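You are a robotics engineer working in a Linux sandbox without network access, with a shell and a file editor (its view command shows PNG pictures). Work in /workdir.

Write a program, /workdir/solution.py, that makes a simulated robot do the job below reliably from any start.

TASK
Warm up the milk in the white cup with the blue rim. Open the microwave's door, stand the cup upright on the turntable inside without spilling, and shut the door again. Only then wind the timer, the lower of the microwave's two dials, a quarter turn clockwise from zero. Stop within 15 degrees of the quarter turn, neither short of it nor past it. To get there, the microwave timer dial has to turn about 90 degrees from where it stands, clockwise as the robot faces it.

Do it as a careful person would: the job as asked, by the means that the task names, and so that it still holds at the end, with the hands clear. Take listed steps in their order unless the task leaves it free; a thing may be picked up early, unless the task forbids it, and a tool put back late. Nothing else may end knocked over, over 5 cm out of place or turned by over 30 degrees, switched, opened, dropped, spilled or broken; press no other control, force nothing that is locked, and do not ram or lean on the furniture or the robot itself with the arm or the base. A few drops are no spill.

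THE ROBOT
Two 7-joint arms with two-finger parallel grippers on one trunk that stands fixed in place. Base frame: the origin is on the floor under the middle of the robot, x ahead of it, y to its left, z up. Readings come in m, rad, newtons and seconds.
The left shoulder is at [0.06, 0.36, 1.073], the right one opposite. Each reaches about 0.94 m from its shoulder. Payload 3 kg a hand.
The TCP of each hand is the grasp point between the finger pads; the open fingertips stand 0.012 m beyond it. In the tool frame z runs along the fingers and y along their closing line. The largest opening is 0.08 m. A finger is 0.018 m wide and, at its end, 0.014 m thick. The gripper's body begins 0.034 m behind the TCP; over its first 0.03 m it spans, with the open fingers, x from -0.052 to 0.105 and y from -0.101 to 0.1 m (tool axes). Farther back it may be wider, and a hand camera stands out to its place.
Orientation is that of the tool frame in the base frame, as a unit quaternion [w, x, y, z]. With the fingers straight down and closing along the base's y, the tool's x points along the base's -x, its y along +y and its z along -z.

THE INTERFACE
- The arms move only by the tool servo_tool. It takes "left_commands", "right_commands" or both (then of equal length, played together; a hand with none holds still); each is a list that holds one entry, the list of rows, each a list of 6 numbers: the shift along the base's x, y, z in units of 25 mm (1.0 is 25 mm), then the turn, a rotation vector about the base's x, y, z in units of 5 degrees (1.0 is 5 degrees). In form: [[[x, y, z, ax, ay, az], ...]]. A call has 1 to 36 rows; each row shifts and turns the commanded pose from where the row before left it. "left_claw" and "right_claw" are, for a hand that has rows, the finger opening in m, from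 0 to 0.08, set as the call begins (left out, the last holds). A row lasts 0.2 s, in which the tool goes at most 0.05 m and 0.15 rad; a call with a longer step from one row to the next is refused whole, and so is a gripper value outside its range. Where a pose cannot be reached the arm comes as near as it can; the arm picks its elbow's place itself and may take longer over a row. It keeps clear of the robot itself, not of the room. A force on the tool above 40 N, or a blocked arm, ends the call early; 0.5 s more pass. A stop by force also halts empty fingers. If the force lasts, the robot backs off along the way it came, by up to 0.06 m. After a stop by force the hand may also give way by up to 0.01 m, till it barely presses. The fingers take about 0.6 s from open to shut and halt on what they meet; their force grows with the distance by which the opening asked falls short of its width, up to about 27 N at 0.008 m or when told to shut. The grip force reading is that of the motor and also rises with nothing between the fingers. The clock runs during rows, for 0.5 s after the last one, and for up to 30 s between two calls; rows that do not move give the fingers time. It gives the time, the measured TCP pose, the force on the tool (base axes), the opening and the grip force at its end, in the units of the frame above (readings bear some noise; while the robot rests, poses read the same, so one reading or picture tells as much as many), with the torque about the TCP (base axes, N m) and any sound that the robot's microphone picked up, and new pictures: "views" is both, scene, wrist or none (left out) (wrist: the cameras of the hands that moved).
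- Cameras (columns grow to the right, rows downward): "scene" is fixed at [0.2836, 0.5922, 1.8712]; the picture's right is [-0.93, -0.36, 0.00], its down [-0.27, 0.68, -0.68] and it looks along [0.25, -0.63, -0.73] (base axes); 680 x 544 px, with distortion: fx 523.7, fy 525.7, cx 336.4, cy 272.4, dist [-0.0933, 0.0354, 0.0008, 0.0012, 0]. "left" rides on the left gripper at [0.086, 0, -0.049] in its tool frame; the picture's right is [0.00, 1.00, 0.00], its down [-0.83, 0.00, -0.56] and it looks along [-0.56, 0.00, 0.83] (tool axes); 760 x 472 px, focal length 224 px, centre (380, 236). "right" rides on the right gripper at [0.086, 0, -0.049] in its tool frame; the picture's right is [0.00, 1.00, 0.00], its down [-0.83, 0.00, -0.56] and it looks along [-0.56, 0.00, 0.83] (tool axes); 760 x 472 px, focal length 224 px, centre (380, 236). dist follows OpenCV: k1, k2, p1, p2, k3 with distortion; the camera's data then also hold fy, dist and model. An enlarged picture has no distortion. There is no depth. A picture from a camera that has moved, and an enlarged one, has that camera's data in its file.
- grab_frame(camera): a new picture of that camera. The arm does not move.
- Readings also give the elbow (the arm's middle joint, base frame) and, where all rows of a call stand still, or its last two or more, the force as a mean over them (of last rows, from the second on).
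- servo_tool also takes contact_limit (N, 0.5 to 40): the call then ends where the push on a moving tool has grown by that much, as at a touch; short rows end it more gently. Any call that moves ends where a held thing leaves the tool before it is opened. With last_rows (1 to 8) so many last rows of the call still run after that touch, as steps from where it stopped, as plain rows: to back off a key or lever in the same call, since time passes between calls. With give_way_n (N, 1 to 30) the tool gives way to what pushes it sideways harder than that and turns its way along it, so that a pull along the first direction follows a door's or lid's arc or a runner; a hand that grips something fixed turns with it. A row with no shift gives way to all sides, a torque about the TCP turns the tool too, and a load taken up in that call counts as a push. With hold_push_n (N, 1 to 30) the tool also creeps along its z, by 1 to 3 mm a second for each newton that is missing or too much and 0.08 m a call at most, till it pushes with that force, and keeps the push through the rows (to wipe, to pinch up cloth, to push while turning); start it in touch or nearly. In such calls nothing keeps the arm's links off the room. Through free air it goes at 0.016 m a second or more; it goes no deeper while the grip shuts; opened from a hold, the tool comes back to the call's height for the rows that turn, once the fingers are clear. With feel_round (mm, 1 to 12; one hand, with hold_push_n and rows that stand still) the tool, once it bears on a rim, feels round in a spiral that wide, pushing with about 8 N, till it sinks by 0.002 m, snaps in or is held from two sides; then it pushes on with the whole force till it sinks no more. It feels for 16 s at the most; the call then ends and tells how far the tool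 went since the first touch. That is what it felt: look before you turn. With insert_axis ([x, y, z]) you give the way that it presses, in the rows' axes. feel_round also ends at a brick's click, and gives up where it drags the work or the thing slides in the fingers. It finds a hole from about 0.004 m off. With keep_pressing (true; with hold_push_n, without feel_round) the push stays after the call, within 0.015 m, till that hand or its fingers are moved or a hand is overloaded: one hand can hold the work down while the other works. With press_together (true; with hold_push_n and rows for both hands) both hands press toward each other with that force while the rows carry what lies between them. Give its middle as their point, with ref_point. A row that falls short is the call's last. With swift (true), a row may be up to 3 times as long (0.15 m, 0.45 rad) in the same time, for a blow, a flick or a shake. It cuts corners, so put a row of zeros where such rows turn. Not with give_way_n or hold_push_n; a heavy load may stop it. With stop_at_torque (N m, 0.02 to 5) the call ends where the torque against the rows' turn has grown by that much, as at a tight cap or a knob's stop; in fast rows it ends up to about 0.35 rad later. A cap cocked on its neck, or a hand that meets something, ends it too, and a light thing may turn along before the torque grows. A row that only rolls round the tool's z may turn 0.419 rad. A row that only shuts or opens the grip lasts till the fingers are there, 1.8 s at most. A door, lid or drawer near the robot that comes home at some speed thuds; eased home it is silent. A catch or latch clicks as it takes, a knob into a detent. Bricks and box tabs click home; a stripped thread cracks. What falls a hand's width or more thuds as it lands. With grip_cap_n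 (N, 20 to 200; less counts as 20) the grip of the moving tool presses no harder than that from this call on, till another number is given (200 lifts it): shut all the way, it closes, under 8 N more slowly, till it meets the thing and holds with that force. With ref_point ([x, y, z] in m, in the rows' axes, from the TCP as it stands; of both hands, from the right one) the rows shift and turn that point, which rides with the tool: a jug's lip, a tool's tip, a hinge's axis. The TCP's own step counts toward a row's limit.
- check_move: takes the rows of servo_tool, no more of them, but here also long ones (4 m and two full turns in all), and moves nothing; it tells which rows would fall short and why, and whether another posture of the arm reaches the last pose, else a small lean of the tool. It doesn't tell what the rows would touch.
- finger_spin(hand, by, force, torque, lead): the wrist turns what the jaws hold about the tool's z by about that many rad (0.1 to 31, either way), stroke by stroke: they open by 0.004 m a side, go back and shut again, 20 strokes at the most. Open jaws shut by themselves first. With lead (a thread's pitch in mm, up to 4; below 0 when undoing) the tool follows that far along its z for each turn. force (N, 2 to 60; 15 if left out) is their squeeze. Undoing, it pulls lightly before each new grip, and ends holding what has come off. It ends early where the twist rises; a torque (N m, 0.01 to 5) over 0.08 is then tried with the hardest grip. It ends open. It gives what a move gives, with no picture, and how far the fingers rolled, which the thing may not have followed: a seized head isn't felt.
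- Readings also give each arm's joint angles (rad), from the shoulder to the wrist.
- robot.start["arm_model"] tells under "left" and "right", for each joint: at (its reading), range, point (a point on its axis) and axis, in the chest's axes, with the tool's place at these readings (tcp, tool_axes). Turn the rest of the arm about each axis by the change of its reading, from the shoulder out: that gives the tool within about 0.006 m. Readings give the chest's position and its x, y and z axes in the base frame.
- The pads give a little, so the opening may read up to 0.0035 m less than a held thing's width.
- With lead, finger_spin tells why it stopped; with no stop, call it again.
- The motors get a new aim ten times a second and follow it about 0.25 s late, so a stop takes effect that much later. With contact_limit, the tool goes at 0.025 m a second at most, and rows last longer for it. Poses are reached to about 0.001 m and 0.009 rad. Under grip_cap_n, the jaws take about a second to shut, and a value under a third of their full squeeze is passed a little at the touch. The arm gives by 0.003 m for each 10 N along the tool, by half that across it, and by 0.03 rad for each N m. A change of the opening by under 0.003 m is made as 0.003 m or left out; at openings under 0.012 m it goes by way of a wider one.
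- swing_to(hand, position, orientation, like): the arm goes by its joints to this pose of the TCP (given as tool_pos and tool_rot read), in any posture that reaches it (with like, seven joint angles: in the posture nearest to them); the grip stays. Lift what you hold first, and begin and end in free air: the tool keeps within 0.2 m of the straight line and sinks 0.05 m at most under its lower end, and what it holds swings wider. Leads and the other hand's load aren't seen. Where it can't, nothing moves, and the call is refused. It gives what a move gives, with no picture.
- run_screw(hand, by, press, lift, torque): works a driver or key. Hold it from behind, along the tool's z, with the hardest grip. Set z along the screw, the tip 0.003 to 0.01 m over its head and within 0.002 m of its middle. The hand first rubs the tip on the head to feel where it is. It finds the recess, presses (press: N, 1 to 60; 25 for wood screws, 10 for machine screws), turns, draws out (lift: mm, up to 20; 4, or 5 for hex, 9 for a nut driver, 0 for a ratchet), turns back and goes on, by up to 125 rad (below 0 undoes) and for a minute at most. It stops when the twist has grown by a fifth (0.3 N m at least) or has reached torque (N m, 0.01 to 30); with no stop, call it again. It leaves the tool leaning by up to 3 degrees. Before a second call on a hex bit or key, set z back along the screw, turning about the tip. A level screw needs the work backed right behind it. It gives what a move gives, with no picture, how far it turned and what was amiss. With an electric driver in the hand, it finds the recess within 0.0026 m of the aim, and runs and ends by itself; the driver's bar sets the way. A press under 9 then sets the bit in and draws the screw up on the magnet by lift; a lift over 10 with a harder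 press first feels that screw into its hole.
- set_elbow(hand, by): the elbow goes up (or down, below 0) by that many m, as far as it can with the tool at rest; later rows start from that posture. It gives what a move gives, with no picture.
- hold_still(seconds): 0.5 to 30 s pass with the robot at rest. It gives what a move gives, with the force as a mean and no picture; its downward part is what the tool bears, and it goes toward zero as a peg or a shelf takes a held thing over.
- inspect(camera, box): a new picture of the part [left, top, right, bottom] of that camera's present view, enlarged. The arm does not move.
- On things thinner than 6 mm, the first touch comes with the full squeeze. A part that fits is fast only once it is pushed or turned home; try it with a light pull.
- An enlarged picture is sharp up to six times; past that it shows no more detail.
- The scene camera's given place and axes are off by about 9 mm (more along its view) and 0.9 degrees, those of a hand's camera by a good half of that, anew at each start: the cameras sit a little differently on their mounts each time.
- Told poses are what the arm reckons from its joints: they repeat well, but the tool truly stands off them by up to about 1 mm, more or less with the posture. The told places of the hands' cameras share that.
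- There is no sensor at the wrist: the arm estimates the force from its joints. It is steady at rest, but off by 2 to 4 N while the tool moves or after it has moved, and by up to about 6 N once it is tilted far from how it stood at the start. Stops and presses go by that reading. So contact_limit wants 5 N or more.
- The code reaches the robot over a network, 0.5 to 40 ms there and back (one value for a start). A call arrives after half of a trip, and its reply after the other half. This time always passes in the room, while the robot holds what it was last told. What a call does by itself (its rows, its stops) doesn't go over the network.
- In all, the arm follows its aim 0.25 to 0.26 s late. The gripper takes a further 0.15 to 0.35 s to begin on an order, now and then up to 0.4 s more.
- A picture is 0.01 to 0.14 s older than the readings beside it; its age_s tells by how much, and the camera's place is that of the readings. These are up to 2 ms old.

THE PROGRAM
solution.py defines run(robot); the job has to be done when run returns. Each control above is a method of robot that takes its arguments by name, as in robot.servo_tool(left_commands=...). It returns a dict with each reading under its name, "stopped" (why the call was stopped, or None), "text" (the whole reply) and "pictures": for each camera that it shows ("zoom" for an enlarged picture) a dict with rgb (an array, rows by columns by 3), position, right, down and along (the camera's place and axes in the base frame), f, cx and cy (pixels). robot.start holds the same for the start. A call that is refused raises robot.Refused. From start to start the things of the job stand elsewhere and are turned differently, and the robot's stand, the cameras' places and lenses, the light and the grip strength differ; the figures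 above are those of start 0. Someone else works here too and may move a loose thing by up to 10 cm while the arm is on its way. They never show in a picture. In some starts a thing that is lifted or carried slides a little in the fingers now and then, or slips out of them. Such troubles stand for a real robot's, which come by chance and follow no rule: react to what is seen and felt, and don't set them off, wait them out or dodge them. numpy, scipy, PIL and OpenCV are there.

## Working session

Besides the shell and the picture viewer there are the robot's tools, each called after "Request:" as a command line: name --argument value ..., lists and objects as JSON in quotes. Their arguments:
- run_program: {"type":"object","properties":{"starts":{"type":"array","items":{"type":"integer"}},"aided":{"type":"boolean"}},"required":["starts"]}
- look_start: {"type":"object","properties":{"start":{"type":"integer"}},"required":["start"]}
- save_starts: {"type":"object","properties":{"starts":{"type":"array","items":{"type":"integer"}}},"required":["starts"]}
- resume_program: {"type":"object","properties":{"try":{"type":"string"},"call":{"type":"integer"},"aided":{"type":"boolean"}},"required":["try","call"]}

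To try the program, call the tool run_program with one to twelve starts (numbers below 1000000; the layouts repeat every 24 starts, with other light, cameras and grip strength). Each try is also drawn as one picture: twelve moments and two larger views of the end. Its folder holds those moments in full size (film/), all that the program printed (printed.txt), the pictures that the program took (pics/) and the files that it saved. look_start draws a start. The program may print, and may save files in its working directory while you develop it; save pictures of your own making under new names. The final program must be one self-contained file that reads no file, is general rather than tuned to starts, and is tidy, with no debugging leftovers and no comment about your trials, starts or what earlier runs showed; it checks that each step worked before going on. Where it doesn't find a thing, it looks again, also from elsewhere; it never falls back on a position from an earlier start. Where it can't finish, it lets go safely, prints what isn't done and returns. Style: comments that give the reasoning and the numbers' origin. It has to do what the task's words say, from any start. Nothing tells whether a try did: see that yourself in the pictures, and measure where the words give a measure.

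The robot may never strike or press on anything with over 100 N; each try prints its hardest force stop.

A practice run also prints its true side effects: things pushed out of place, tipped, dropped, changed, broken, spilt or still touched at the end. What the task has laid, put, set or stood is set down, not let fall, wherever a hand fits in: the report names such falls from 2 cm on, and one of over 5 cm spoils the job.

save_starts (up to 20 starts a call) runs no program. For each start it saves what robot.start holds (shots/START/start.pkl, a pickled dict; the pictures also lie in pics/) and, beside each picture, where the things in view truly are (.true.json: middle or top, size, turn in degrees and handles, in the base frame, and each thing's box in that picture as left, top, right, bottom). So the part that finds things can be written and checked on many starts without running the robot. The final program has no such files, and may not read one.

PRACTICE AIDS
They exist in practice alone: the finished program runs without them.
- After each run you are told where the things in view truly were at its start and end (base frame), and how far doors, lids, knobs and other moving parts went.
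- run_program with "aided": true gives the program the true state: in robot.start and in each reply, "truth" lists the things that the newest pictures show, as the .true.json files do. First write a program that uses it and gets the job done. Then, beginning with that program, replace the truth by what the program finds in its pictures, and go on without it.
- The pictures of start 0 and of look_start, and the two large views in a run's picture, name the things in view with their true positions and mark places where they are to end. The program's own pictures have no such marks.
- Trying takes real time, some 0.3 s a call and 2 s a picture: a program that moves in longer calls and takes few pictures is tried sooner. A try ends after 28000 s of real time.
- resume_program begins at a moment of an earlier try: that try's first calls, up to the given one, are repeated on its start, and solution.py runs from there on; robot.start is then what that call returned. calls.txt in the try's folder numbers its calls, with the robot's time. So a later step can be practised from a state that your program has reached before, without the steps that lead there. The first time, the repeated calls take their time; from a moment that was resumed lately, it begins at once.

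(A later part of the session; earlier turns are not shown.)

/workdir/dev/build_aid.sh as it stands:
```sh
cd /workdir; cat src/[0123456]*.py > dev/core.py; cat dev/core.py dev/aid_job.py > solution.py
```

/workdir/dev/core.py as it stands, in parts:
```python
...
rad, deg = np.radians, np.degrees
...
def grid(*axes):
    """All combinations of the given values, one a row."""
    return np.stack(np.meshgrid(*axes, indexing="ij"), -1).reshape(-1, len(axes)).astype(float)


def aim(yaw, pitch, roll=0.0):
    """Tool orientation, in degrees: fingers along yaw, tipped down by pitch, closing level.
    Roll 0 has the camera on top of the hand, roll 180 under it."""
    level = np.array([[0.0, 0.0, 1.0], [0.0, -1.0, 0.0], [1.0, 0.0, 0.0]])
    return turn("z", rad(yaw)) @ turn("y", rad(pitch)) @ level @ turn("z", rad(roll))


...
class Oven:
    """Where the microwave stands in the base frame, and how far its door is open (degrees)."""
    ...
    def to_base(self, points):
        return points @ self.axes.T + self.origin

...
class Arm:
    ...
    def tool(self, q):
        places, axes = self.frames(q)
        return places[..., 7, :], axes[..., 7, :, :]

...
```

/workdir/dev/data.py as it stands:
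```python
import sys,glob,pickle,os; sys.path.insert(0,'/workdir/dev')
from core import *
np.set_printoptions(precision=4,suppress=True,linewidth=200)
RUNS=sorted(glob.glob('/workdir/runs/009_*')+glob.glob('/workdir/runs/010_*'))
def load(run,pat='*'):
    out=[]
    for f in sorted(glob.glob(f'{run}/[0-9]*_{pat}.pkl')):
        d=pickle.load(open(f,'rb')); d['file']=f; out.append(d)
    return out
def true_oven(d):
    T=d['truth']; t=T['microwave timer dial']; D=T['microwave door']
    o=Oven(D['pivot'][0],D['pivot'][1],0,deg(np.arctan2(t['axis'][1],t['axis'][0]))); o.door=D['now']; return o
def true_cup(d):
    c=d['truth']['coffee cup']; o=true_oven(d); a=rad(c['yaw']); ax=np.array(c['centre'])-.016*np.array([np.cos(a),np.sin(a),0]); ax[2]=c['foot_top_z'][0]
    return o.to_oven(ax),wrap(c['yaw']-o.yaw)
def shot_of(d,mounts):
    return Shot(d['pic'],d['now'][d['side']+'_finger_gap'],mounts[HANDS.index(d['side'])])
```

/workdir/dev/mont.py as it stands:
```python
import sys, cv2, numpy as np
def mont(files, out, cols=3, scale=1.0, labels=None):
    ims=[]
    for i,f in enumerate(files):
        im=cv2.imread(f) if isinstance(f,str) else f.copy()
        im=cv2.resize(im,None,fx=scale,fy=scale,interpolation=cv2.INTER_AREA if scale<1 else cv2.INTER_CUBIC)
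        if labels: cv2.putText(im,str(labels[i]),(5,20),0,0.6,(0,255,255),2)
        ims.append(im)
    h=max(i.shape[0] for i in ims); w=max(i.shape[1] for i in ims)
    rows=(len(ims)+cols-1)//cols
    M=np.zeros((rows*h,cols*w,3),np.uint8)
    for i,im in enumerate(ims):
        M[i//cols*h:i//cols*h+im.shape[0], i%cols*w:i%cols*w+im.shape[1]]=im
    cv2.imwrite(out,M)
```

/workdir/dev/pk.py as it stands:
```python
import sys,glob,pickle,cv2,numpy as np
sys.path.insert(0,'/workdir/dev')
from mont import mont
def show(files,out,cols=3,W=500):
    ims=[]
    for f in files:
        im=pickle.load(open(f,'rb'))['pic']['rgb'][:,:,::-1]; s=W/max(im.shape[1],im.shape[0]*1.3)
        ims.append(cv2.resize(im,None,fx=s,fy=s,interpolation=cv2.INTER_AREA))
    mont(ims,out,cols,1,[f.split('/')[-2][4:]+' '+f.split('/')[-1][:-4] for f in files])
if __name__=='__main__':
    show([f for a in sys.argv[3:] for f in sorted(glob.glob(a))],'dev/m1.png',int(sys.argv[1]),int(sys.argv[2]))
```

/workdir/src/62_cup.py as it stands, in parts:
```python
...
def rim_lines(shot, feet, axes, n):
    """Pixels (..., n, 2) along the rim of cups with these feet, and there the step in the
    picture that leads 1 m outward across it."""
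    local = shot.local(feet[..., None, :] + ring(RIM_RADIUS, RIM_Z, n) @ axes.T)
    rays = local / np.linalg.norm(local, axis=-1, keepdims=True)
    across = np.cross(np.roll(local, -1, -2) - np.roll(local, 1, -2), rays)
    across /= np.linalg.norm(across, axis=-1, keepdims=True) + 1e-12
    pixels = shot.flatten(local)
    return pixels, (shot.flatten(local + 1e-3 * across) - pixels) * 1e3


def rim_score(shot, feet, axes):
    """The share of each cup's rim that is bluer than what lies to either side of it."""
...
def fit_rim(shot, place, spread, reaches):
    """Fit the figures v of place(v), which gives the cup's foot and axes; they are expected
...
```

View /workdir/dev/m1.png

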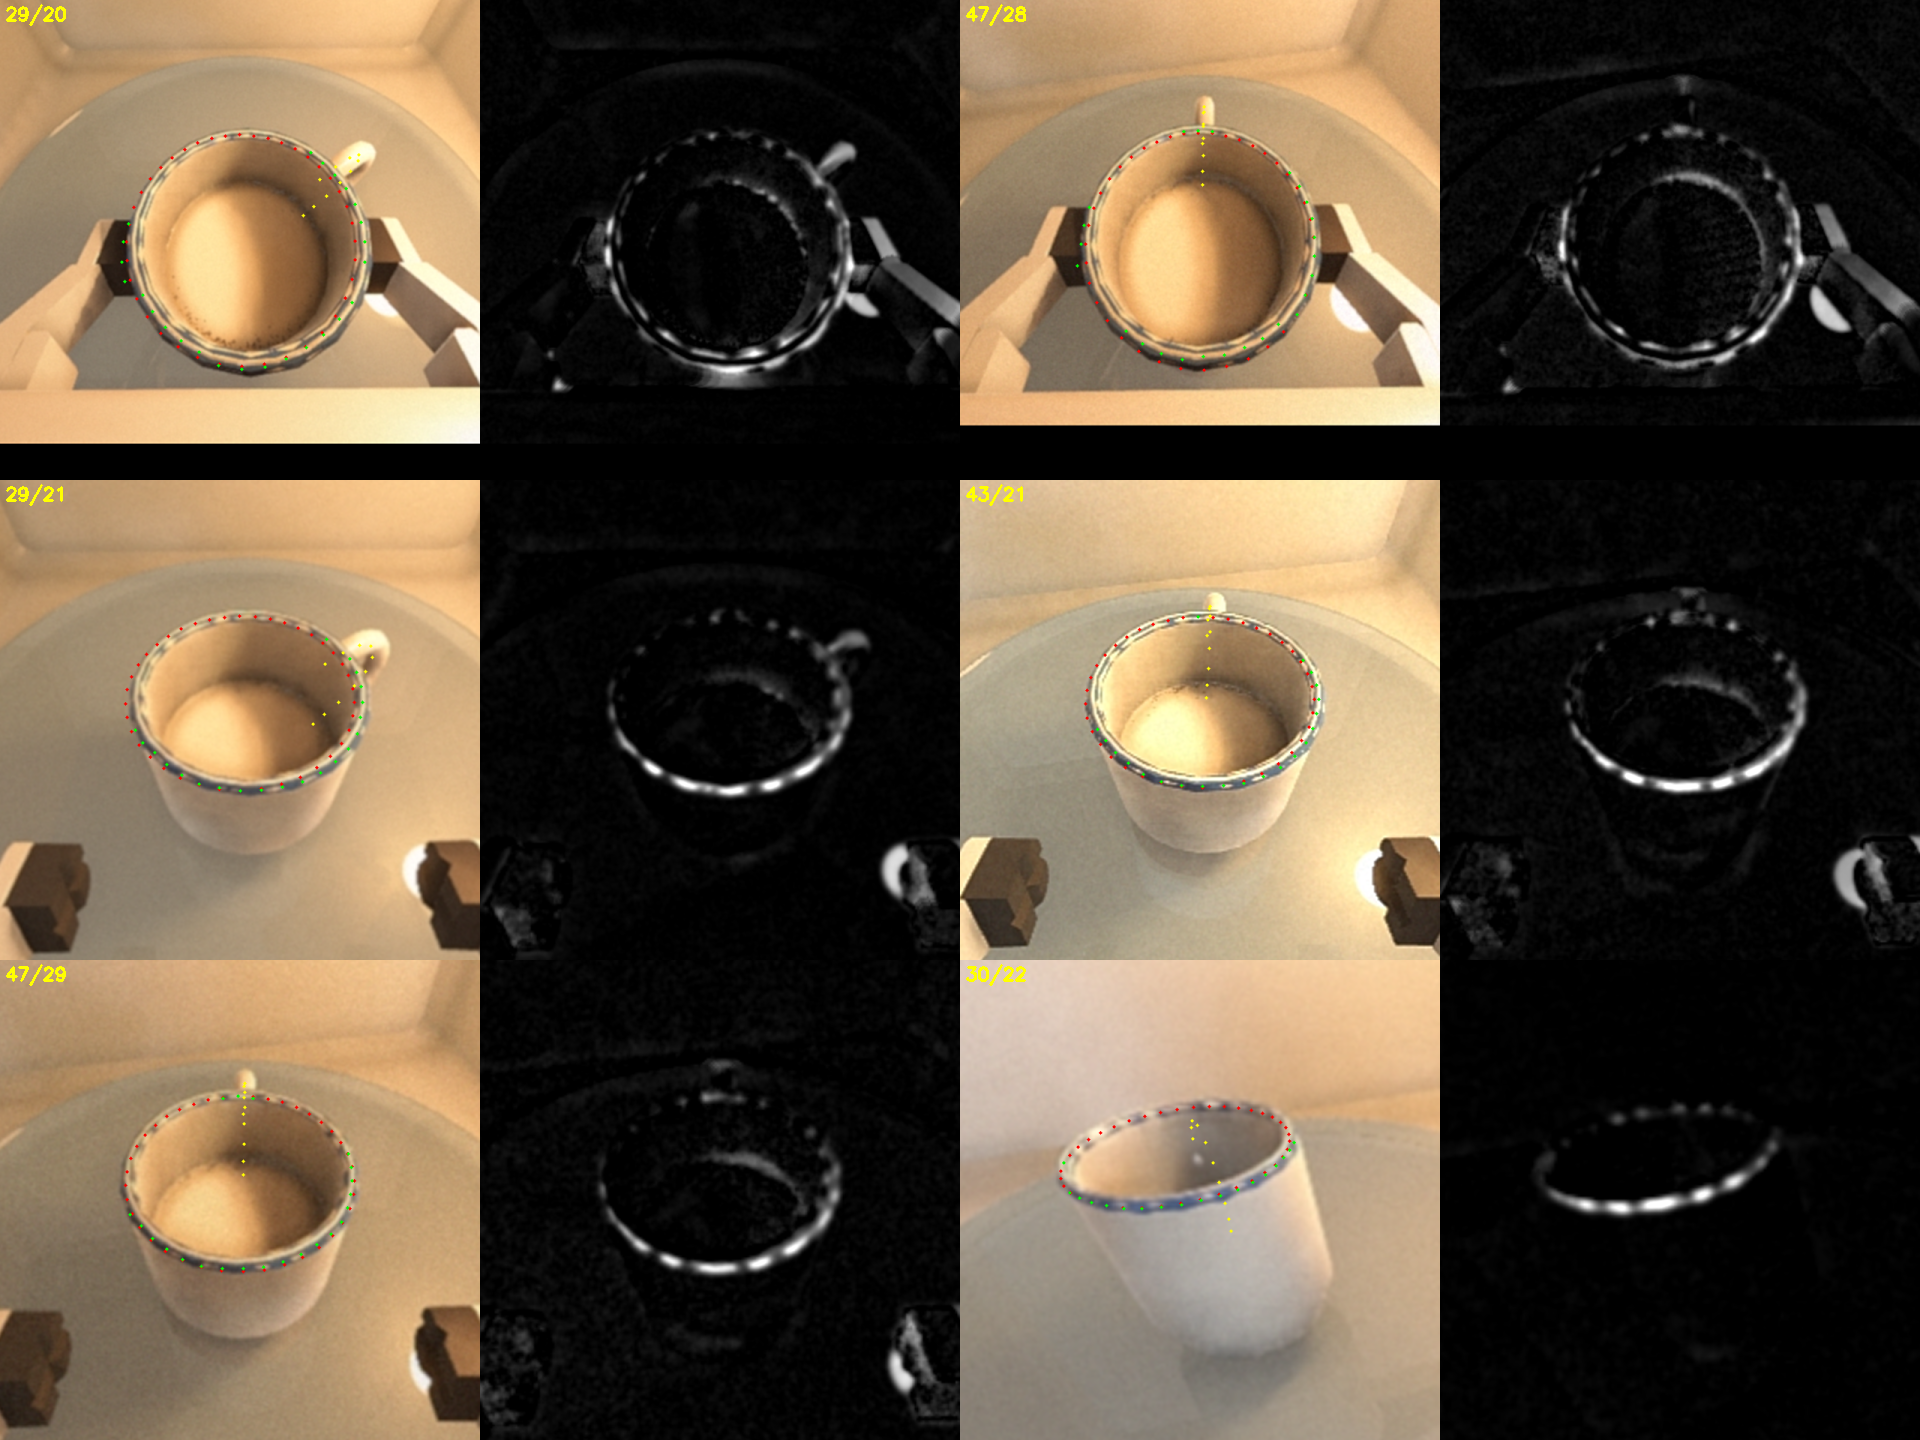

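```bash
cd /workdir; cat >> src/62_cup.py <<'E'


def held_cup(tool, hold):
    """The foot and axes of the cup that a tool at this pose has in that hold."""
    axes = tool[1] @ aim(0.0, hold[0], hold[1]).T
    return tool[0] + axes @ (hold[3], 0, -hold[2]), axes


def fit_hold(shot, tool, hold):
    """How the cup sits in the fingers: it can slide and swing between the pads. Gives the hold
    and the share of the rim that fits."""
    def place(v, begin):
        foot, axes = held_cup(tool, begin + (v[0], 0, v[1], v[2]))
        return foot + v[3] * axes[:, 1], axes

    near = hold + grid(np.arange(-24, 25, 6), [0], np.arange(-0.006, 0.019, 0.003), np.arange(-0.009, 0.017, 0.002))
    feet, axes = (np.array(a) for a in zip(*(held_cup(tool, h) for h in near)))
    sides = np.array([-0.002, 0, 0.002])[:, None, None] * axes[..., 1]
    score = rim_score(shot, (feet + sides).reshape(-1, 3), np.tile(axes, (3, 1, 1))).reshape(3, -1).max(0)
    fits = [(begin, *fit_rim(shot, lambda v: place(v, begin), np.array([8, 0.006, 0.006, 0.003]), (0.004, 0.002, 0.002)))
            for begin in (hold, near[score.argmax()])]
    begin, v, share = fits[int(fits[1][2] > fits[0][2] + 0.1)]
    return begin + (v[0], 0, v[1], v[2]), share
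E
sed -i 's/ring(RIM_RADIUS, RIM_Z, n) @ axes.T)/ring(RIM_RADIUS, RIM_Z, n) @ inverse(axes))/' src/62_cup.py; sh dev/build_aid.sh; cat > dev/v8.py <<'E'
from data import *
import re,time
CAL=pickle.load(open('/workdir/dev/cal.pkl','rb'))
for r in RUNS:
    v,m=CAL[r]; o=Oven(*v)
    for d in load(r):
        kind=d['file'][:-4].split('_')[-1]
        if kind not in ('held','carried'): continue
        n=d['now']; h=d['side']; tool=np.array(n[h+'_tool_pos']),Rotation.from_quat(np.roll(n[h+'_tool_rot'],-1)).as_matrix()
        if tool[1][2,0]<0: continue
        s=shot_of(d,m); foot,hd=true_cup(d); fb=true_oven(d).to_base(foot); pitch=deg(np.arcsin(-tool[1][2,2])); fw=tool[1][:,2]*(1,1,0); fw/=np.linalg.norm(fw)
        th=np.array([pitch,0,tool[0][2]-fb[2],(fb-tool[0])@fw])
        if kind=='held': hold=th; ref=None; th0=th; print(r[-8:],th.round(4))
        t=time.time(); f,sh=fit_hold(s,tool,hold)
        if ref is None: ref=f
        K=[0,2,3]; U=np.array([1,1000,1000])
        print('   ',d['file'][-14:-4],'share %.2f'%sh,'abs',((f-hold)[K]*U).round(1),'rel',((f-ref)[K]*U).round(1),'true',((th-th0)[K]*U).round(1)[1:],'tilt',d['truth']['coffee cup']['tilt'],'t',n['time_s'],'%.1fs'%(time.time()-t))
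E
python3 dev/v8.py
```

```text
9_start1 [45.0838  0.      0.0534  0.0025]
    t1/14_held share 1.00 abs [ 0.7 -0.2 -2.7] rel [0. 0. 0.] true [0. 0.] tilt 0 t 84.5 0.1s
    15_carried share 1.00 abs [ 1.2 -0.4 -2. ] rel [ 0.5 -0.2  0.7] true [-0.4 -0.1] tilt 0 t 92.9 0.1s
9_start1 [45.0167  0.      0.0541  0.0033]
    t1/20_held share 1.00 abs [ 1.9 -0.2 -3.1] rel [0. 0. 0.] true [0. 0.] tilt 0 t 109.1 0.1s
    21_carried share 1.00 abs [ 1.7 -0.1 -2.6] rel [-0.3  0.2  0.5] true [-0.1 -0.1] tilt 0 t 116.1 0.2s
9_start1 [18.0457  0.      0.0456  0.0059]
    t1/32_held share 0.95 abs [-1.5 -1.  -0.8] rel [0. 0. 0.] true [0. 0.] tilt 0 t 169.5 0.1s
    33_carried share 0.88 abs [0.  0.7 0.6] rel [1.5 1.6 1.4] true [1.6 1.1] tilt 1 t 174.5 0.2s
    34_carried share 0.82 abs [3.8 1.3 1. ] rel [5.3 2.3 1.8] true [1.1 1.2] tilt 1 t 180.9 0.2s
    35_carried share 0.90 abs [-7.9 -3.3 -0.5] rel [-6.4 -2.3  0.3] true [1.7 0.8] tilt 1 t 185.6 0.2s
_start11 [17.9314  0.      0.046   0.0066]
    11/14_held share 1.00 abs [-0.9  0.2 -1. ] rel [0. 0. 0.] true [0. 0.] tilt 0 t 84.6 0.1s
    15_carried share 1.00 abs [-3.3 -0.2 -1.3] rel [-2.5 -0.3 -0.2] true [-0.6 -0.2] tilt 0 t 89.4 0.1s
    16_carried share 0.93 abs [ 1.8  0.9 -0.6] rel [2.6 0.7 0.4] true [ 0.3 -0.6] tilt 0 t 99.1 0.2s
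    17_carried share 0.97 abs [-3.3 -1.1 -1. ] rel [-2.4 -1.3  0. ] true [ 0.7 -1.6] tilt 0 t 104.9 0.2s
_start16 [25.9669  0.      0.0429  0.0083]
    16/14_held share 0.93 abs [-2.1 -0.3  1.3] rel [0. 0. 0.] true [0. 0.] tilt 0 t 85.3 0.2s
    15_carried share 0.97 abs [-1.9 -0.3  1.2] rel [ 0.2  0.1 -0.2] true [ 0.1 -0.5] tilt 0 t 93.0 0.1s
9_start2 [17.7884  0.      0.0462  0.0072]
    t2/14_held share 1.00 abs [-2.9 -1.   0.4] rel [0. 0. 0.] true [0. 0.] tilt 0 t 90.2 0.1s
    15_carried share 0.97 abs [-4.  -0.5  0.6] rel [-1.1  0.5  0.2] true [ 0.2 -0.2] tilt 0 t 95.8 0.1s
    16_carried share 1.00 abs [-4.8 -0.4  1.3] rel [-1.9  0.7  0.9] true [0.2 0.4] tilt 0 t 104.2 0.1s
    17_carried share 0.85 abs [-1.4  0.   1. ] rel [1.4 1.  0.6] true [-0.  -0.4] tilt 0 t 109.3 0.2s
9_start3 [17.9856  0.      0.0461  0.0062]
    t3/14_held share 1.00 abs [-1.7  0.4  2.2] rel [0. 0. 0.] true [0. 0.] tilt 1 t 75.1 0.1s
    15_carried share 0.95 abs [-2.3  0.8  2.8] rel [-0.5  0.5  0.6] true [0.6 0.5] tilt 1 t 80.6 0.1s
    16_carried share 0.97 abs [-1.2  2.   2.7] rel [0.5 1.6 0.5] true [0.7 0.2] tilt 1 t 88.2 0.1s
    17_carried share 0.62 abs [-7.  -2.7  0.7] rel [-5.3 -3.1 -1.5] true [0.3 0.7] tilt 1 t 94.0 0.2s
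_start28 [25.8737  0.      0.0432  0.0074]
    28/16_held share 0.72 abs [3.8 0.4 1. ] rel [0. 0. 0.] true [0. 0.] tilt 0 t 112.6 0.2s
    17_carried share 0.75 abs [4.6 0.3 0.9] rel [ 0.7 -0.1 -0.1] true [ 0.6 -0.5] tilt 0 t 113.5 0.2s
    18_carried share 0.82 abs [-6.5 -1.6  0.2] rel [-10.3  -2.   -0.8] true [ 0.1 -0.4] tilt 0 t 117.1 0.2s
    19_carried share 0.80 abs [-0.7  0.1  1. ] rel [-4.5 -0.3 -0. ] true [-0.1  0.2] tilt 0 t 121.1 0.2s
    20_carried share 0.80 abs [-2.2 -0.3  2.7] rel [-6.1 -0.7  1.7] true [1.4 2.3] tilt 2 t 125.6 0.2s
    21_carried share 0.95 abs [-8.2 -2.8  1.9] rel [-12.   -3.2   1. ] true [1.4 1.7] tilt 2 t 131.0 0.2s
_start29 [18.2014  0.      0.046   0.0071]
    29/15_held share 1.00 abs [-2.  -1.3 -0.3] rel [0. 0. 0.] true [0. 0.] tilt 0 t 92.4 0.1s
    16_carried share 1.00 abs [-2.3 -1.2 -0.2] rel [-0.3  0.1  0.1] true [ 0.5 -0.4] tilt 0 t 93.4 0.1s
    17_carried share 1.00 abs [-3.5 -0.7 -0.3] rel [-1.5  0.6  0. ] true [0.3 0. ] tilt 0 t 97.8 0.2s
    18_carried share 1.00 abs [-3.9 -0.9  0.1] rel [-1.9  0.3  0.4] true [0.5 0. ] tilt 0 t 99.3 0.2s
    19_carried share 0.95 abs [-4.2 -0.8 -0.2] rel [-2.2  0.5  0.1] true [0.3 0. ] tilt 0 t 103.9 0.2s
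    20_carried share 0.57 abs [-6.1 -3.8 -1.1] rel [-4.1 -2.5 -0.8] true [0.6 0.4] tilt 1 t 109.3 0.2s
_start30 [18.139   0.      0.0455  0.0063]
    30/15_held share 1.00 abs [-4.2 -2.9  0.6] rel [0. 0. 0.] true [0. 0.] tilt 0 t 84.3 0.2s
    16_carried share 0.97 abs [-3.7 -2.6  0.5] rel [ 0.5  0.3 -0.1] true [ 0.4 -0.7] tilt 0 t 85.3 0.2s
    17_carried share 0.85 abs [0.5 9.5 7.7] rel [ 4.7 12.4  7.2] true [8.9 6.6] tilt 0 t 90.3 0.2s
    18_carried share 0.97 abs [-1.8  8.2  8. ] rel [ 2.4 11.1  7.4] true [9.1 6.6] tilt 0 t 92.8 0.2s
    19_carried share 0.80 abs [-3.9  7.4  7.6] rel [ 0.3 10.3  7. ] true [8.5 6.4] tilt 0 t 97.3 0.2s
    20_carried share 0.65 abs [-37.5   1.3  -1.2] rel [-33.4   4.2  -1.8] true [ 37.  -15.6] tilt 35 t 103.2 0.2s
_start31 [11.929   0.      0.05    0.0059]
    31/15_held share 1.00 abs [-0.9 -0.2  0.8] rel [0. 0. 0.] true [0. 0.] tilt 0 t 83.1 0.1s
    16_carried share 1.00 abs [-0.4  0.2  0.5] rel [ 0.5  0.4 -0.3] true [ 0.2 -0. ] tilt 0 t 84.1 0.1s
    17_carried share 0.00 abs [0. 0. 0.] rel [ 0.9  0.2 -0.8] true [ 7.1 52.4] tilt 0 t 87.6 0.1s
    18_carried share 0.00 abs [0. 0. 0.] rel [ 0.9  0.2 -0.8] true [ 15.5 173.2] tilt 0 t 90.9 0.1s
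    19_carried share 0.05 abs [ 0.4  0.5 -0.2] rel [ 1.3  0.7 -1. ] true [-210.   173.3] tilt 0 t 95.5 0.2s
    20_carried share 0.00 abs [0. 0. 0.] rel [ 0.9  0.2 -0.8] true [-210.7  -38. ] tilt 0 t 100.8 0.1s
_start33 [26.1295  0.      0.043   0.0081]
    33/15_held share 0.70 abs [-4.7  0.3 -1. ] rel [0. 0. 0.] true [0. 0.] tilt 0 t 103.8 0.2s
    16_carried share 0.68 abs [-7.3 -0.2 -1.7] rel [-2.6 -0.6 -0.8] true [-0.1 -0.6] tilt 0 t 104.8 0.2s
    17_carried share 0.93 abs [20.8  4.3  1.4] rel [25.4  3.9  2.3] true [1.4 0.9] tilt 2 t 110.5 0.2s
    18_carried share 0.95 abs [-5.9  0.   1.9] rel [-1.3 -0.3  2.9] true [2.8 2.1] tilt 3 t 114.8 0.2s
    19_carried share 0.78 abs [-1.2  2.   2.5] rel [3.4 1.6 3.4] true [2.6 2.3] tilt 3 t 119.4 0.2s
    20_carried share 0.85 abs [-5.7 -1.2  2. ] rel [-1.1 -1.5  3. ] true [2.3 1.9] tilt 3 t 124.5 0.2s
_start34 [19.9503  0.      0.0623  0.0052]
    34/15_held share 0.78 abs [-3.2 -1.  -0.8] rel [0. 0. 0.] true [0. 0.] tilt 0 t 91.4 0.1s
    16_carried share 0.68 abs [-2.1  0.  -0.7] rel [1.2 1.1 0.1] true [ 0.7 -0.3] tilt 0 t 92.3 0.1s
    17_carried share 1.00 abs [-1.5  0.3 -1.4] rel [ 1.7  1.3 -0.6] true [ 1.  -0.3] tilt 1 t 99.8 0.1s
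_start34 [18.0654  0.      0.046   0.0081]
    34/23_held share 1.00 abs [-0.8 -1.1 -1. ] rel [0. 0. 0.] true [0. 0.] tilt 0 t 122.2 0.1s
    24_carried share 1.00 abs [-1.1 -0.9 -1.1] rel [-0.3  0.2 -0.2] true [-0.2 -0.6] tilt 0 t 123.1 0.1s
    25_carried share 1.00 abs [-3.4 -1.5 -1.4] rel [-2.6 -0.4 -0.5] true [-0.1 -0.8] tilt 0 t 127.1 0.1s
    26_carried share 1.00 abs [-1.  -0.5 -0.9] rel [-0.2  0.5  0.1] true [ 0.5 -0.7] tilt 0 t 131.3 0.1s
    27_carried share 1.00 abs [-2.  -0.8 -1.4] rel [-1.2  0.2 -0.4] true [-0.1 -1.1] tilt 0 t 135.8 0.2s
    28_carried share 0.93 abs [-4.7 -2.7 -1.5] rel [-3.9 -1.7 -0.5] true [ 0.5 -0.9] tilt 0 t 141.2 0.2s
_start40 [25.7861  0.      0.043   0.008 ]
    40/15_held share 1.00 abs [-3.4 -0.1  0.3] rel [0. 0. 0.] true [0. 0.] tilt 0 t 90.7 0.2s
    16_carried share 1.00 abs [-3.8 -0.1 -0.2] rel [-0.4  0.  -0.5] true [-0.3 -0.1] tilt 0 t 91.8 0.2s
    17_carried share 0.97 abs [-2.8  0.3  0.9] rel [0.7 0.3 0.6] true [-0.  -0.7] tilt 0 t 98.5 0.2s
_start40 [18.0469  0.      0.0461  0.0066]
    40/23_held share 1.00 abs [-1.8 -0.3  1.1] rel [0. 0. 0.] true [0. 0.] tilt 0 t 117.4 0.2s
    24_carried share 1.00 abs [-1.5 -0.1  1.3] rel [0.3 0.2 0.2] true [-0.1 -0.1] tilt 0 t 118.4 0.2s
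    25_carried share 0.97 abs [-0.7  0.5  1.2] rel [1.2 0.9 0.1] true [0.  0.3] tilt 0 t 122.5 0.2s
    26_carried share 0.95 abs [-0.4  0.7  1.1] rel [ 1.4  1.  -0. ] true [0.3 0.2] tilt 0 t 125.1 0.2s
    27_carried share 0.93 abs [1.3 1.3 0.9] rel [ 3.2  1.6 -0.2] true [-0.  -0.2] tilt 0 t 129.7 0.2s
    28_carried share 0.95 abs [-5.1 -1.1  0.6] rel [-3.3 -0.7 -0.5] true [0.4 0.2] tilt 0 t 134.2 0.2s
_start41 [17.7905  0.      0.046   0.0062]
    41/23_held share 0.95 abs [-0.9 -0.6 -0.5] rel [0. 0. 0.] true [0. 0.] tilt 0 t 111.6 0.1s
    24_carried share 0.97 abs [-1.4 -0.6 -0.1] rel [-0.5  0.1  0.4] true [-0.1  0.1] tilt 0 t 112.5 0.1s
    25_carried share 1.00 abs [-4.3 -0.9 -0.6] rel [-3.4 -0.3 -0.1] true [0.2 0.5] tilt 0 t 116.6 0.2s
    26_carried share 1.00 abs [-2.7 -0.8  0.1] rel [-1.8 -0.2  0.6] true [0.3 0.2] tilt 0 t 119.1 0.1s
    27_carried share 1.00 abs [-1.  -0.2 -0. ] rel [-0.   0.4  0.5] true [ 0.6 -0.1] tilt 0 t 123.7 0.1s
    28_carried share 0.85 abs [-5.8 -3.6 -1.1] rel [-4.9 -3.  -0.6] true [-0.2  0.1] tilt 0 t 128.7 0.2s
_start43 [17.8189  0.      0.0462  0.0066]
    43/15_held share 0.97 abs [-0.8  0.1  0.8] rel [0. 0. 0.] true [0. 0.] tilt 0 t 106.6 0.2s
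    16_carried share 0.97 abs [-1.6 -0.3  0.4] rel [-0.8 -0.4 -0.3] true [0.6 0.6] tilt 0 t 107.6 0.2s
    17_carried share 1.00 abs [-4.  -1.3 -0.1] rel [-3.3 -1.4 -0.8] true [0.3 0.5] tilt 0 t 112.3 0.2s
    18_carried share 0.95 abs [-4.  -1.2  0.6] rel [-3.2 -1.3 -0.2] true [-0.2  0.8] tilt 0 t 116.6 0.2s
    19_carried share 0.95 abs [-3.7 -0.5  0.2] rel [-2.9 -0.7 -0.5] true [ 0.7 -0.1] tilt 0 t 121.2 0.2s
    20_carried share 0.75 abs [-1.2 -0.5  0.3] rel [-0.4 -0.7 -0.5] true [0.8 0.5] tilt 0 t 127.0 0.1s
_start44 [17.9268  0.      0.0458  0.0057]
    44/23_held share 1.00 abs [-1.1 -0.5 -0.6] rel [0. 0. 0.] true [0. 0.] tilt 0 t 125.8 0.1s
    24_carried share 1.00 abs [-1.  -0.1 -0.6] rel [0.  0.4 0. ] true [0.8 0.1] tilt 0 t 126.8 0.2s
    25_carried share 0.97 abs [-1.3  0.  -0.2] rel [-0.2  0.5  0.4] true [-0.1  1.1] tilt 0 t 130.8 0.2s
    26_carried share 1.00 abs [-1.6 -0.2 -0.8] rel [-0.6  0.3 -0.2] true [-0.4 -0. ] tilt 0 t 133.4 0.1s
    27_carried share 0.97 abs [-0.7  0.5 -0.4] rel [0.4 1.1 0.2] true [-0.4  0.1] tilt 0 t 137.9 0.1s
    28_carried share 1.00 abs [1.5 1.2 0.1] rel [2.5 1.7 0.7] true [0.1 0.7] tilt 0 t 143.2 0.1s
_start47 [4.9438 0.     0.0647 0.0037]
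    47/15_held share 0.82 abs [-5.1 -2.5 -0.6] rel [0. 0. 0.] true [0. 0.] tilt 0 t 108.0 0.1s
    16_carried share 0.75 abs [-6.6 -2.6 -0.3] rel [-1.5 -0.2  0.4] true [-0.5  0.1] tilt 0 t 109.0 0.1s
    17_carried share 0.95 abs [-5.  -2.1 -0.1] rel [0.1 0.4 0.6] true [ 0.7 -0.1] tilt 0 t 118.4 0.1s
_start47 [11.9977  0.      0.0497  0.0059]
    47/23_held share 1.00 abs [-3.6 -1.7  0.5] rel [0. 0. 0.] true [0. 0.] tilt 0 t 163.6 0.1s
    24_carried share 1.00 abs [-3.3 -1.2  0.2] rel [ 0.2  0.5 -0.3] true [-0.3  0.7] tilt 0 t 164.6 0.1s
    25_carried share 1.00 abs [-4.3 -0.9  0.9] rel [-0.7  0.8  0.4] true [ 0. -0.] tilt 0 t 168.6 0.2s
    26_carried share 1.00 abs [-3.7 -0.4  0.6] rel [-0.2  1.3  0.1] true [0.3 0.4] tilt 0 t 169.9 0.2s
    27_carried share 0.90 abs [-4.8 -0.6  0.3] rel [-1.2  1.1 -0.3] true [0.7 0.4] tilt 0 t 174.5 0.2s
    28_carried share 0.53 abs [-4.6 -2.1 -0.2] rel [-1.1 -0.5 -0.7] true [ 0.6 -0.2] tilt 0 t 180.1 0.1s
```

```bash
cd /workdir; grep -n -A26 '^carry' runs/010_start31/log.txt | cut -c1-330 | head -40; grep -n -A22 '^carry' runs/010_start30/log.txt | cut -c1-300; python3 dev/pk.py 3 640 'runs/010_start31/1[5-7]_*.pkl' 'runs/010_start30/1[5-7]_*.pkl'
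```

```text
26:carry left [ 0.1567 -0.1077  1.13  ] 17.0 0.9738220897587865 [12.      0.      0.05    0.0055] 0.0 [ 0.155 -0.181  0.912] 10.0
27-   reach left True t 77.8 [ 0.361  0.346 -0.307  1.539 -2.646  0.094 -0.382] err 0.031 None
28-   play 4 t 79.2 left [0.8453, 0.2602, 1.1841] F [1.2, -4.3, 4.4] T [-0.34, 0.93, 0.38] gap 0.0799 0.0 stop None []
29-   play 6 t 81.0 left [0.8928, 0.2598, 1.1796] F [3.3, -1.7, 3.0] T [-0.37, 0.86, 0.12] gap 0.0799 0.0 stop None []
30-   play 6 t 83.1 left [0.8928, 0.2603, 1.18] F [3.0, -2.1, 3.7] T [-0.41, 0.93, 0.17] gap 0.0671 36.0 stop None []
31-gap 0.0671
32-   play 2 t 84.1 left [0.8928, 0.26, 1.1822] F [4.6, -1.6, 2.9] T [-0.37, 1.13, 0.06] gap 0.0671 36.1 stop None []
33-True
34-   cup 0 (array([ 0.1567, -0.1087,  1.132 ]), np.float64(17.0)) 0 off [ 0.    -0.001 -0.001]
35-   play 5 t 85.7 left [0.8498, 0.26, 1.1829] F [3.3, -1.9, -0.4] T [-0.2, 0.76, 0.25] gap 0.0671 36.4 stop None []
36-True
37-   play 16 t 87.6 left [0.7876, 0.2608, 1.1871] F [1.6, -0.2, 4.5] T [-0.3, 0.82, -0.02] gap 0.0044 0.2 stop stopped in row 7 (left hand): the held thing left the tool; the commanded pose is now the measured one []
38-False
39-   cup 2 (array([ 0.1039, -0.1102,  1.13  ]), np.float64(35.0)) 0 off [ 0.1639 -0.0025 -0.015 ]
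40-   play 13 t 90.9 left [0.6766, 0.1859, 1.1955] F [5.2, -0.9, 3.9] T [-0.33, 1.11, 0.28] gap 0.0 26.9 stop None []
41-True
42-   cup 3 (array([ 0.1039, -0.1102,  1.13  ]), np.float64(35.0)) 0 off [ 0.1639  0.0708 -0.015 ]
43-   play 20 t 95.5 left [0.6766, 0.1857, 0.97] F [3.0, -1.8, 3.3] T [-0.35, 0.83, 0.46] gap 0.0 26.6 stop None []
44-True
45-   cup 4 (array([ 0.1039, -0.1102,  1.13  ]), np.float64(35.0)) 0 off [0.1639 0.0708 0.21  ]
46-   play 15 t 99.0 left [0.8422, 0.1774, 0.9695] F [1.9, -0.1, 3.7] T [-0.5, 0.87, 0.02] gap 0.0 27.1 stop None []
47-True
48-   play 6 t 100.8 left [0.8911, 0.1855, 0.9693] F [2.1, -2.7, 2.3] T [-0.33, 0.67, 0.32] gap 0.0 27.7 stop None []
49-True
50-   cup 6 (array([ 0.1039, -0.1102,  1.13  ]), np.float64(35.0)) 0 off [-0.0511  0.0708  0.21  ]
51-   play 15 t 104.3 left [0.8915, 0.1854, 0.9589] F [2.3, -1.6, 4.0] T [-0.24, 0.89, 0.49] gap 0.0 27.3 stop None []
52-down True
25:carry right [ 0.138  -0.2167  1.13  ] -1.0 1.0872426862328477 [18.      0.      0.046   0.0065] 0.0 [ 0.18  -0.181  0.912] 0.0
26-   reach right True t 79.1 [-0.92   0.815  1.276  1.602 -2.131  0.457 -1.679] err 0.011 None
27-   play 4 t 80.5 right [0.8755, -0.2982, 1.1799] F [-3.5, 0.8, -4.2] T [-0.29, -0.05, -0.26] gap 0.0798 0.1 stop None []
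28-   play 6 t 82.2 right [0.9236, -0.2987, 1.1758] F [-1.6, 1.5, -3.4] T [-0.14, 0.07, -0.43] gap 0.0798 0.1 stop None []
29-   play 6 t 84.3 right [0.9237, -0.2986, 1.1755] F [-1.5, 1.5, -3.7] T [-0.14, 0.03, -0.49] gap 0.0638 32.7 stop None []
30-gap 0.0638
31-   play 2 t 85.3 right [0.9234, -0.2986, 1.1819] F [-1.1, 0.9, -5.9] T [-0.05, 0.0, -0.31] gap 0.0638 33.0 stop None []
32-True
33-   cup 0 (array([ 0.137 , -0.2167,  1.136 ]), np.float64(-1.0)) 0 off [-0.001  0.     0.   ]
34-   play 4 t 86.6 right [0.8988, -0.2989, 1.1815] F [-1.2, 2.1, -5.6] T [-0.12, -0.13, -0.43] gap 0.0638 32.8 stop None []
35-True
36-   play 16 t 90.3 right [0.7261, -0.2983, 1.1904] F [-1.2, 0.6, -4.8] T [0.2, 0.13, -0.27] gap 0.0643 33.8 stop None []
37-True
38-   cup 2 (array([-0.053 , -0.2166,  1.136 ]), np.float64(2.0)) 0 off [ 0.007   0.0002 -0.009 ]
39-   play 10 t 92.8 right [0.7266, -0.3008, 1.1906] F [-2.2, 2.5, -3.7] T [-0.16, 0.14, -0.2] gap 0.0643 32.8 stop None []
40-True
41-   cup 3 (array([-0.0532, -0.2231,  1.136 ]), np.float64(-18.0)) 0 off [ 0.0068 -0.0021 -0.009 ]
42-   play 20 t 97.3 right [0.7267, -0.3011, 0.966] F [-1.8, 2.4, -4.2] T [0.02, 0.23, -0.13] gap 0.0643 33.5 stop None []
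43-True
44-   cup 4 (array([-0.0532, -0.2231,  0.912 ]), np.float64(-18.0)) 0 off [ 0.0068 -0.0021 -0.008 ]
45-   play 18 t 101.5 right [0.9149, -0.2632, 0.9714] F [-5.3, 0.5, 5.3] T [-0.38, -0.23, -0.49] gap 0.0643 33.0 stop None []
46-True
47-   play 6 t 103.2 right [0.9653, -0.2627, 0.9715] F [-5.4, 0.3, 5.2] T [-0.23, -0.17, -0.36] gap 0.0643 32.7 stop None []
```

View /workdir/dev/m1.png

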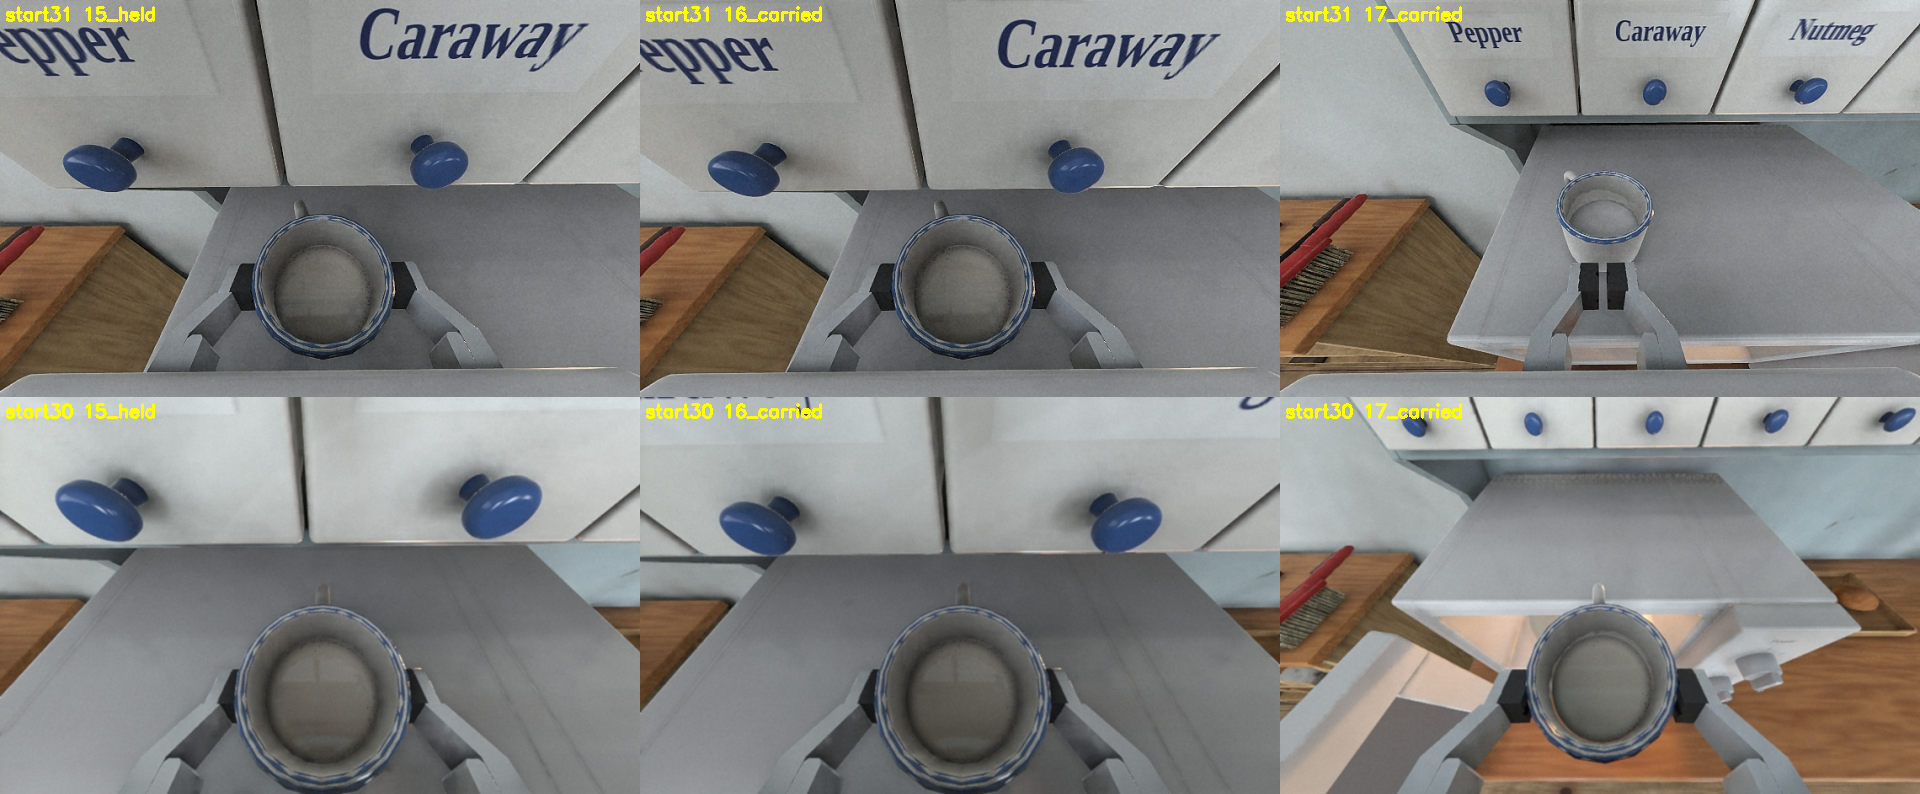

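```bash
cd /workdir; python3 dev/pk.py 4 480 'runs/010_start28/*_dial.pkl' 'runs/010_start33/*_dial.pkl' 'runs/010_start40/*_dial.pkl' 'runs/009_start1/*_dial.pkl'  'runs/010_start47/*_dial.pkl'
```

```text
(no output)
```

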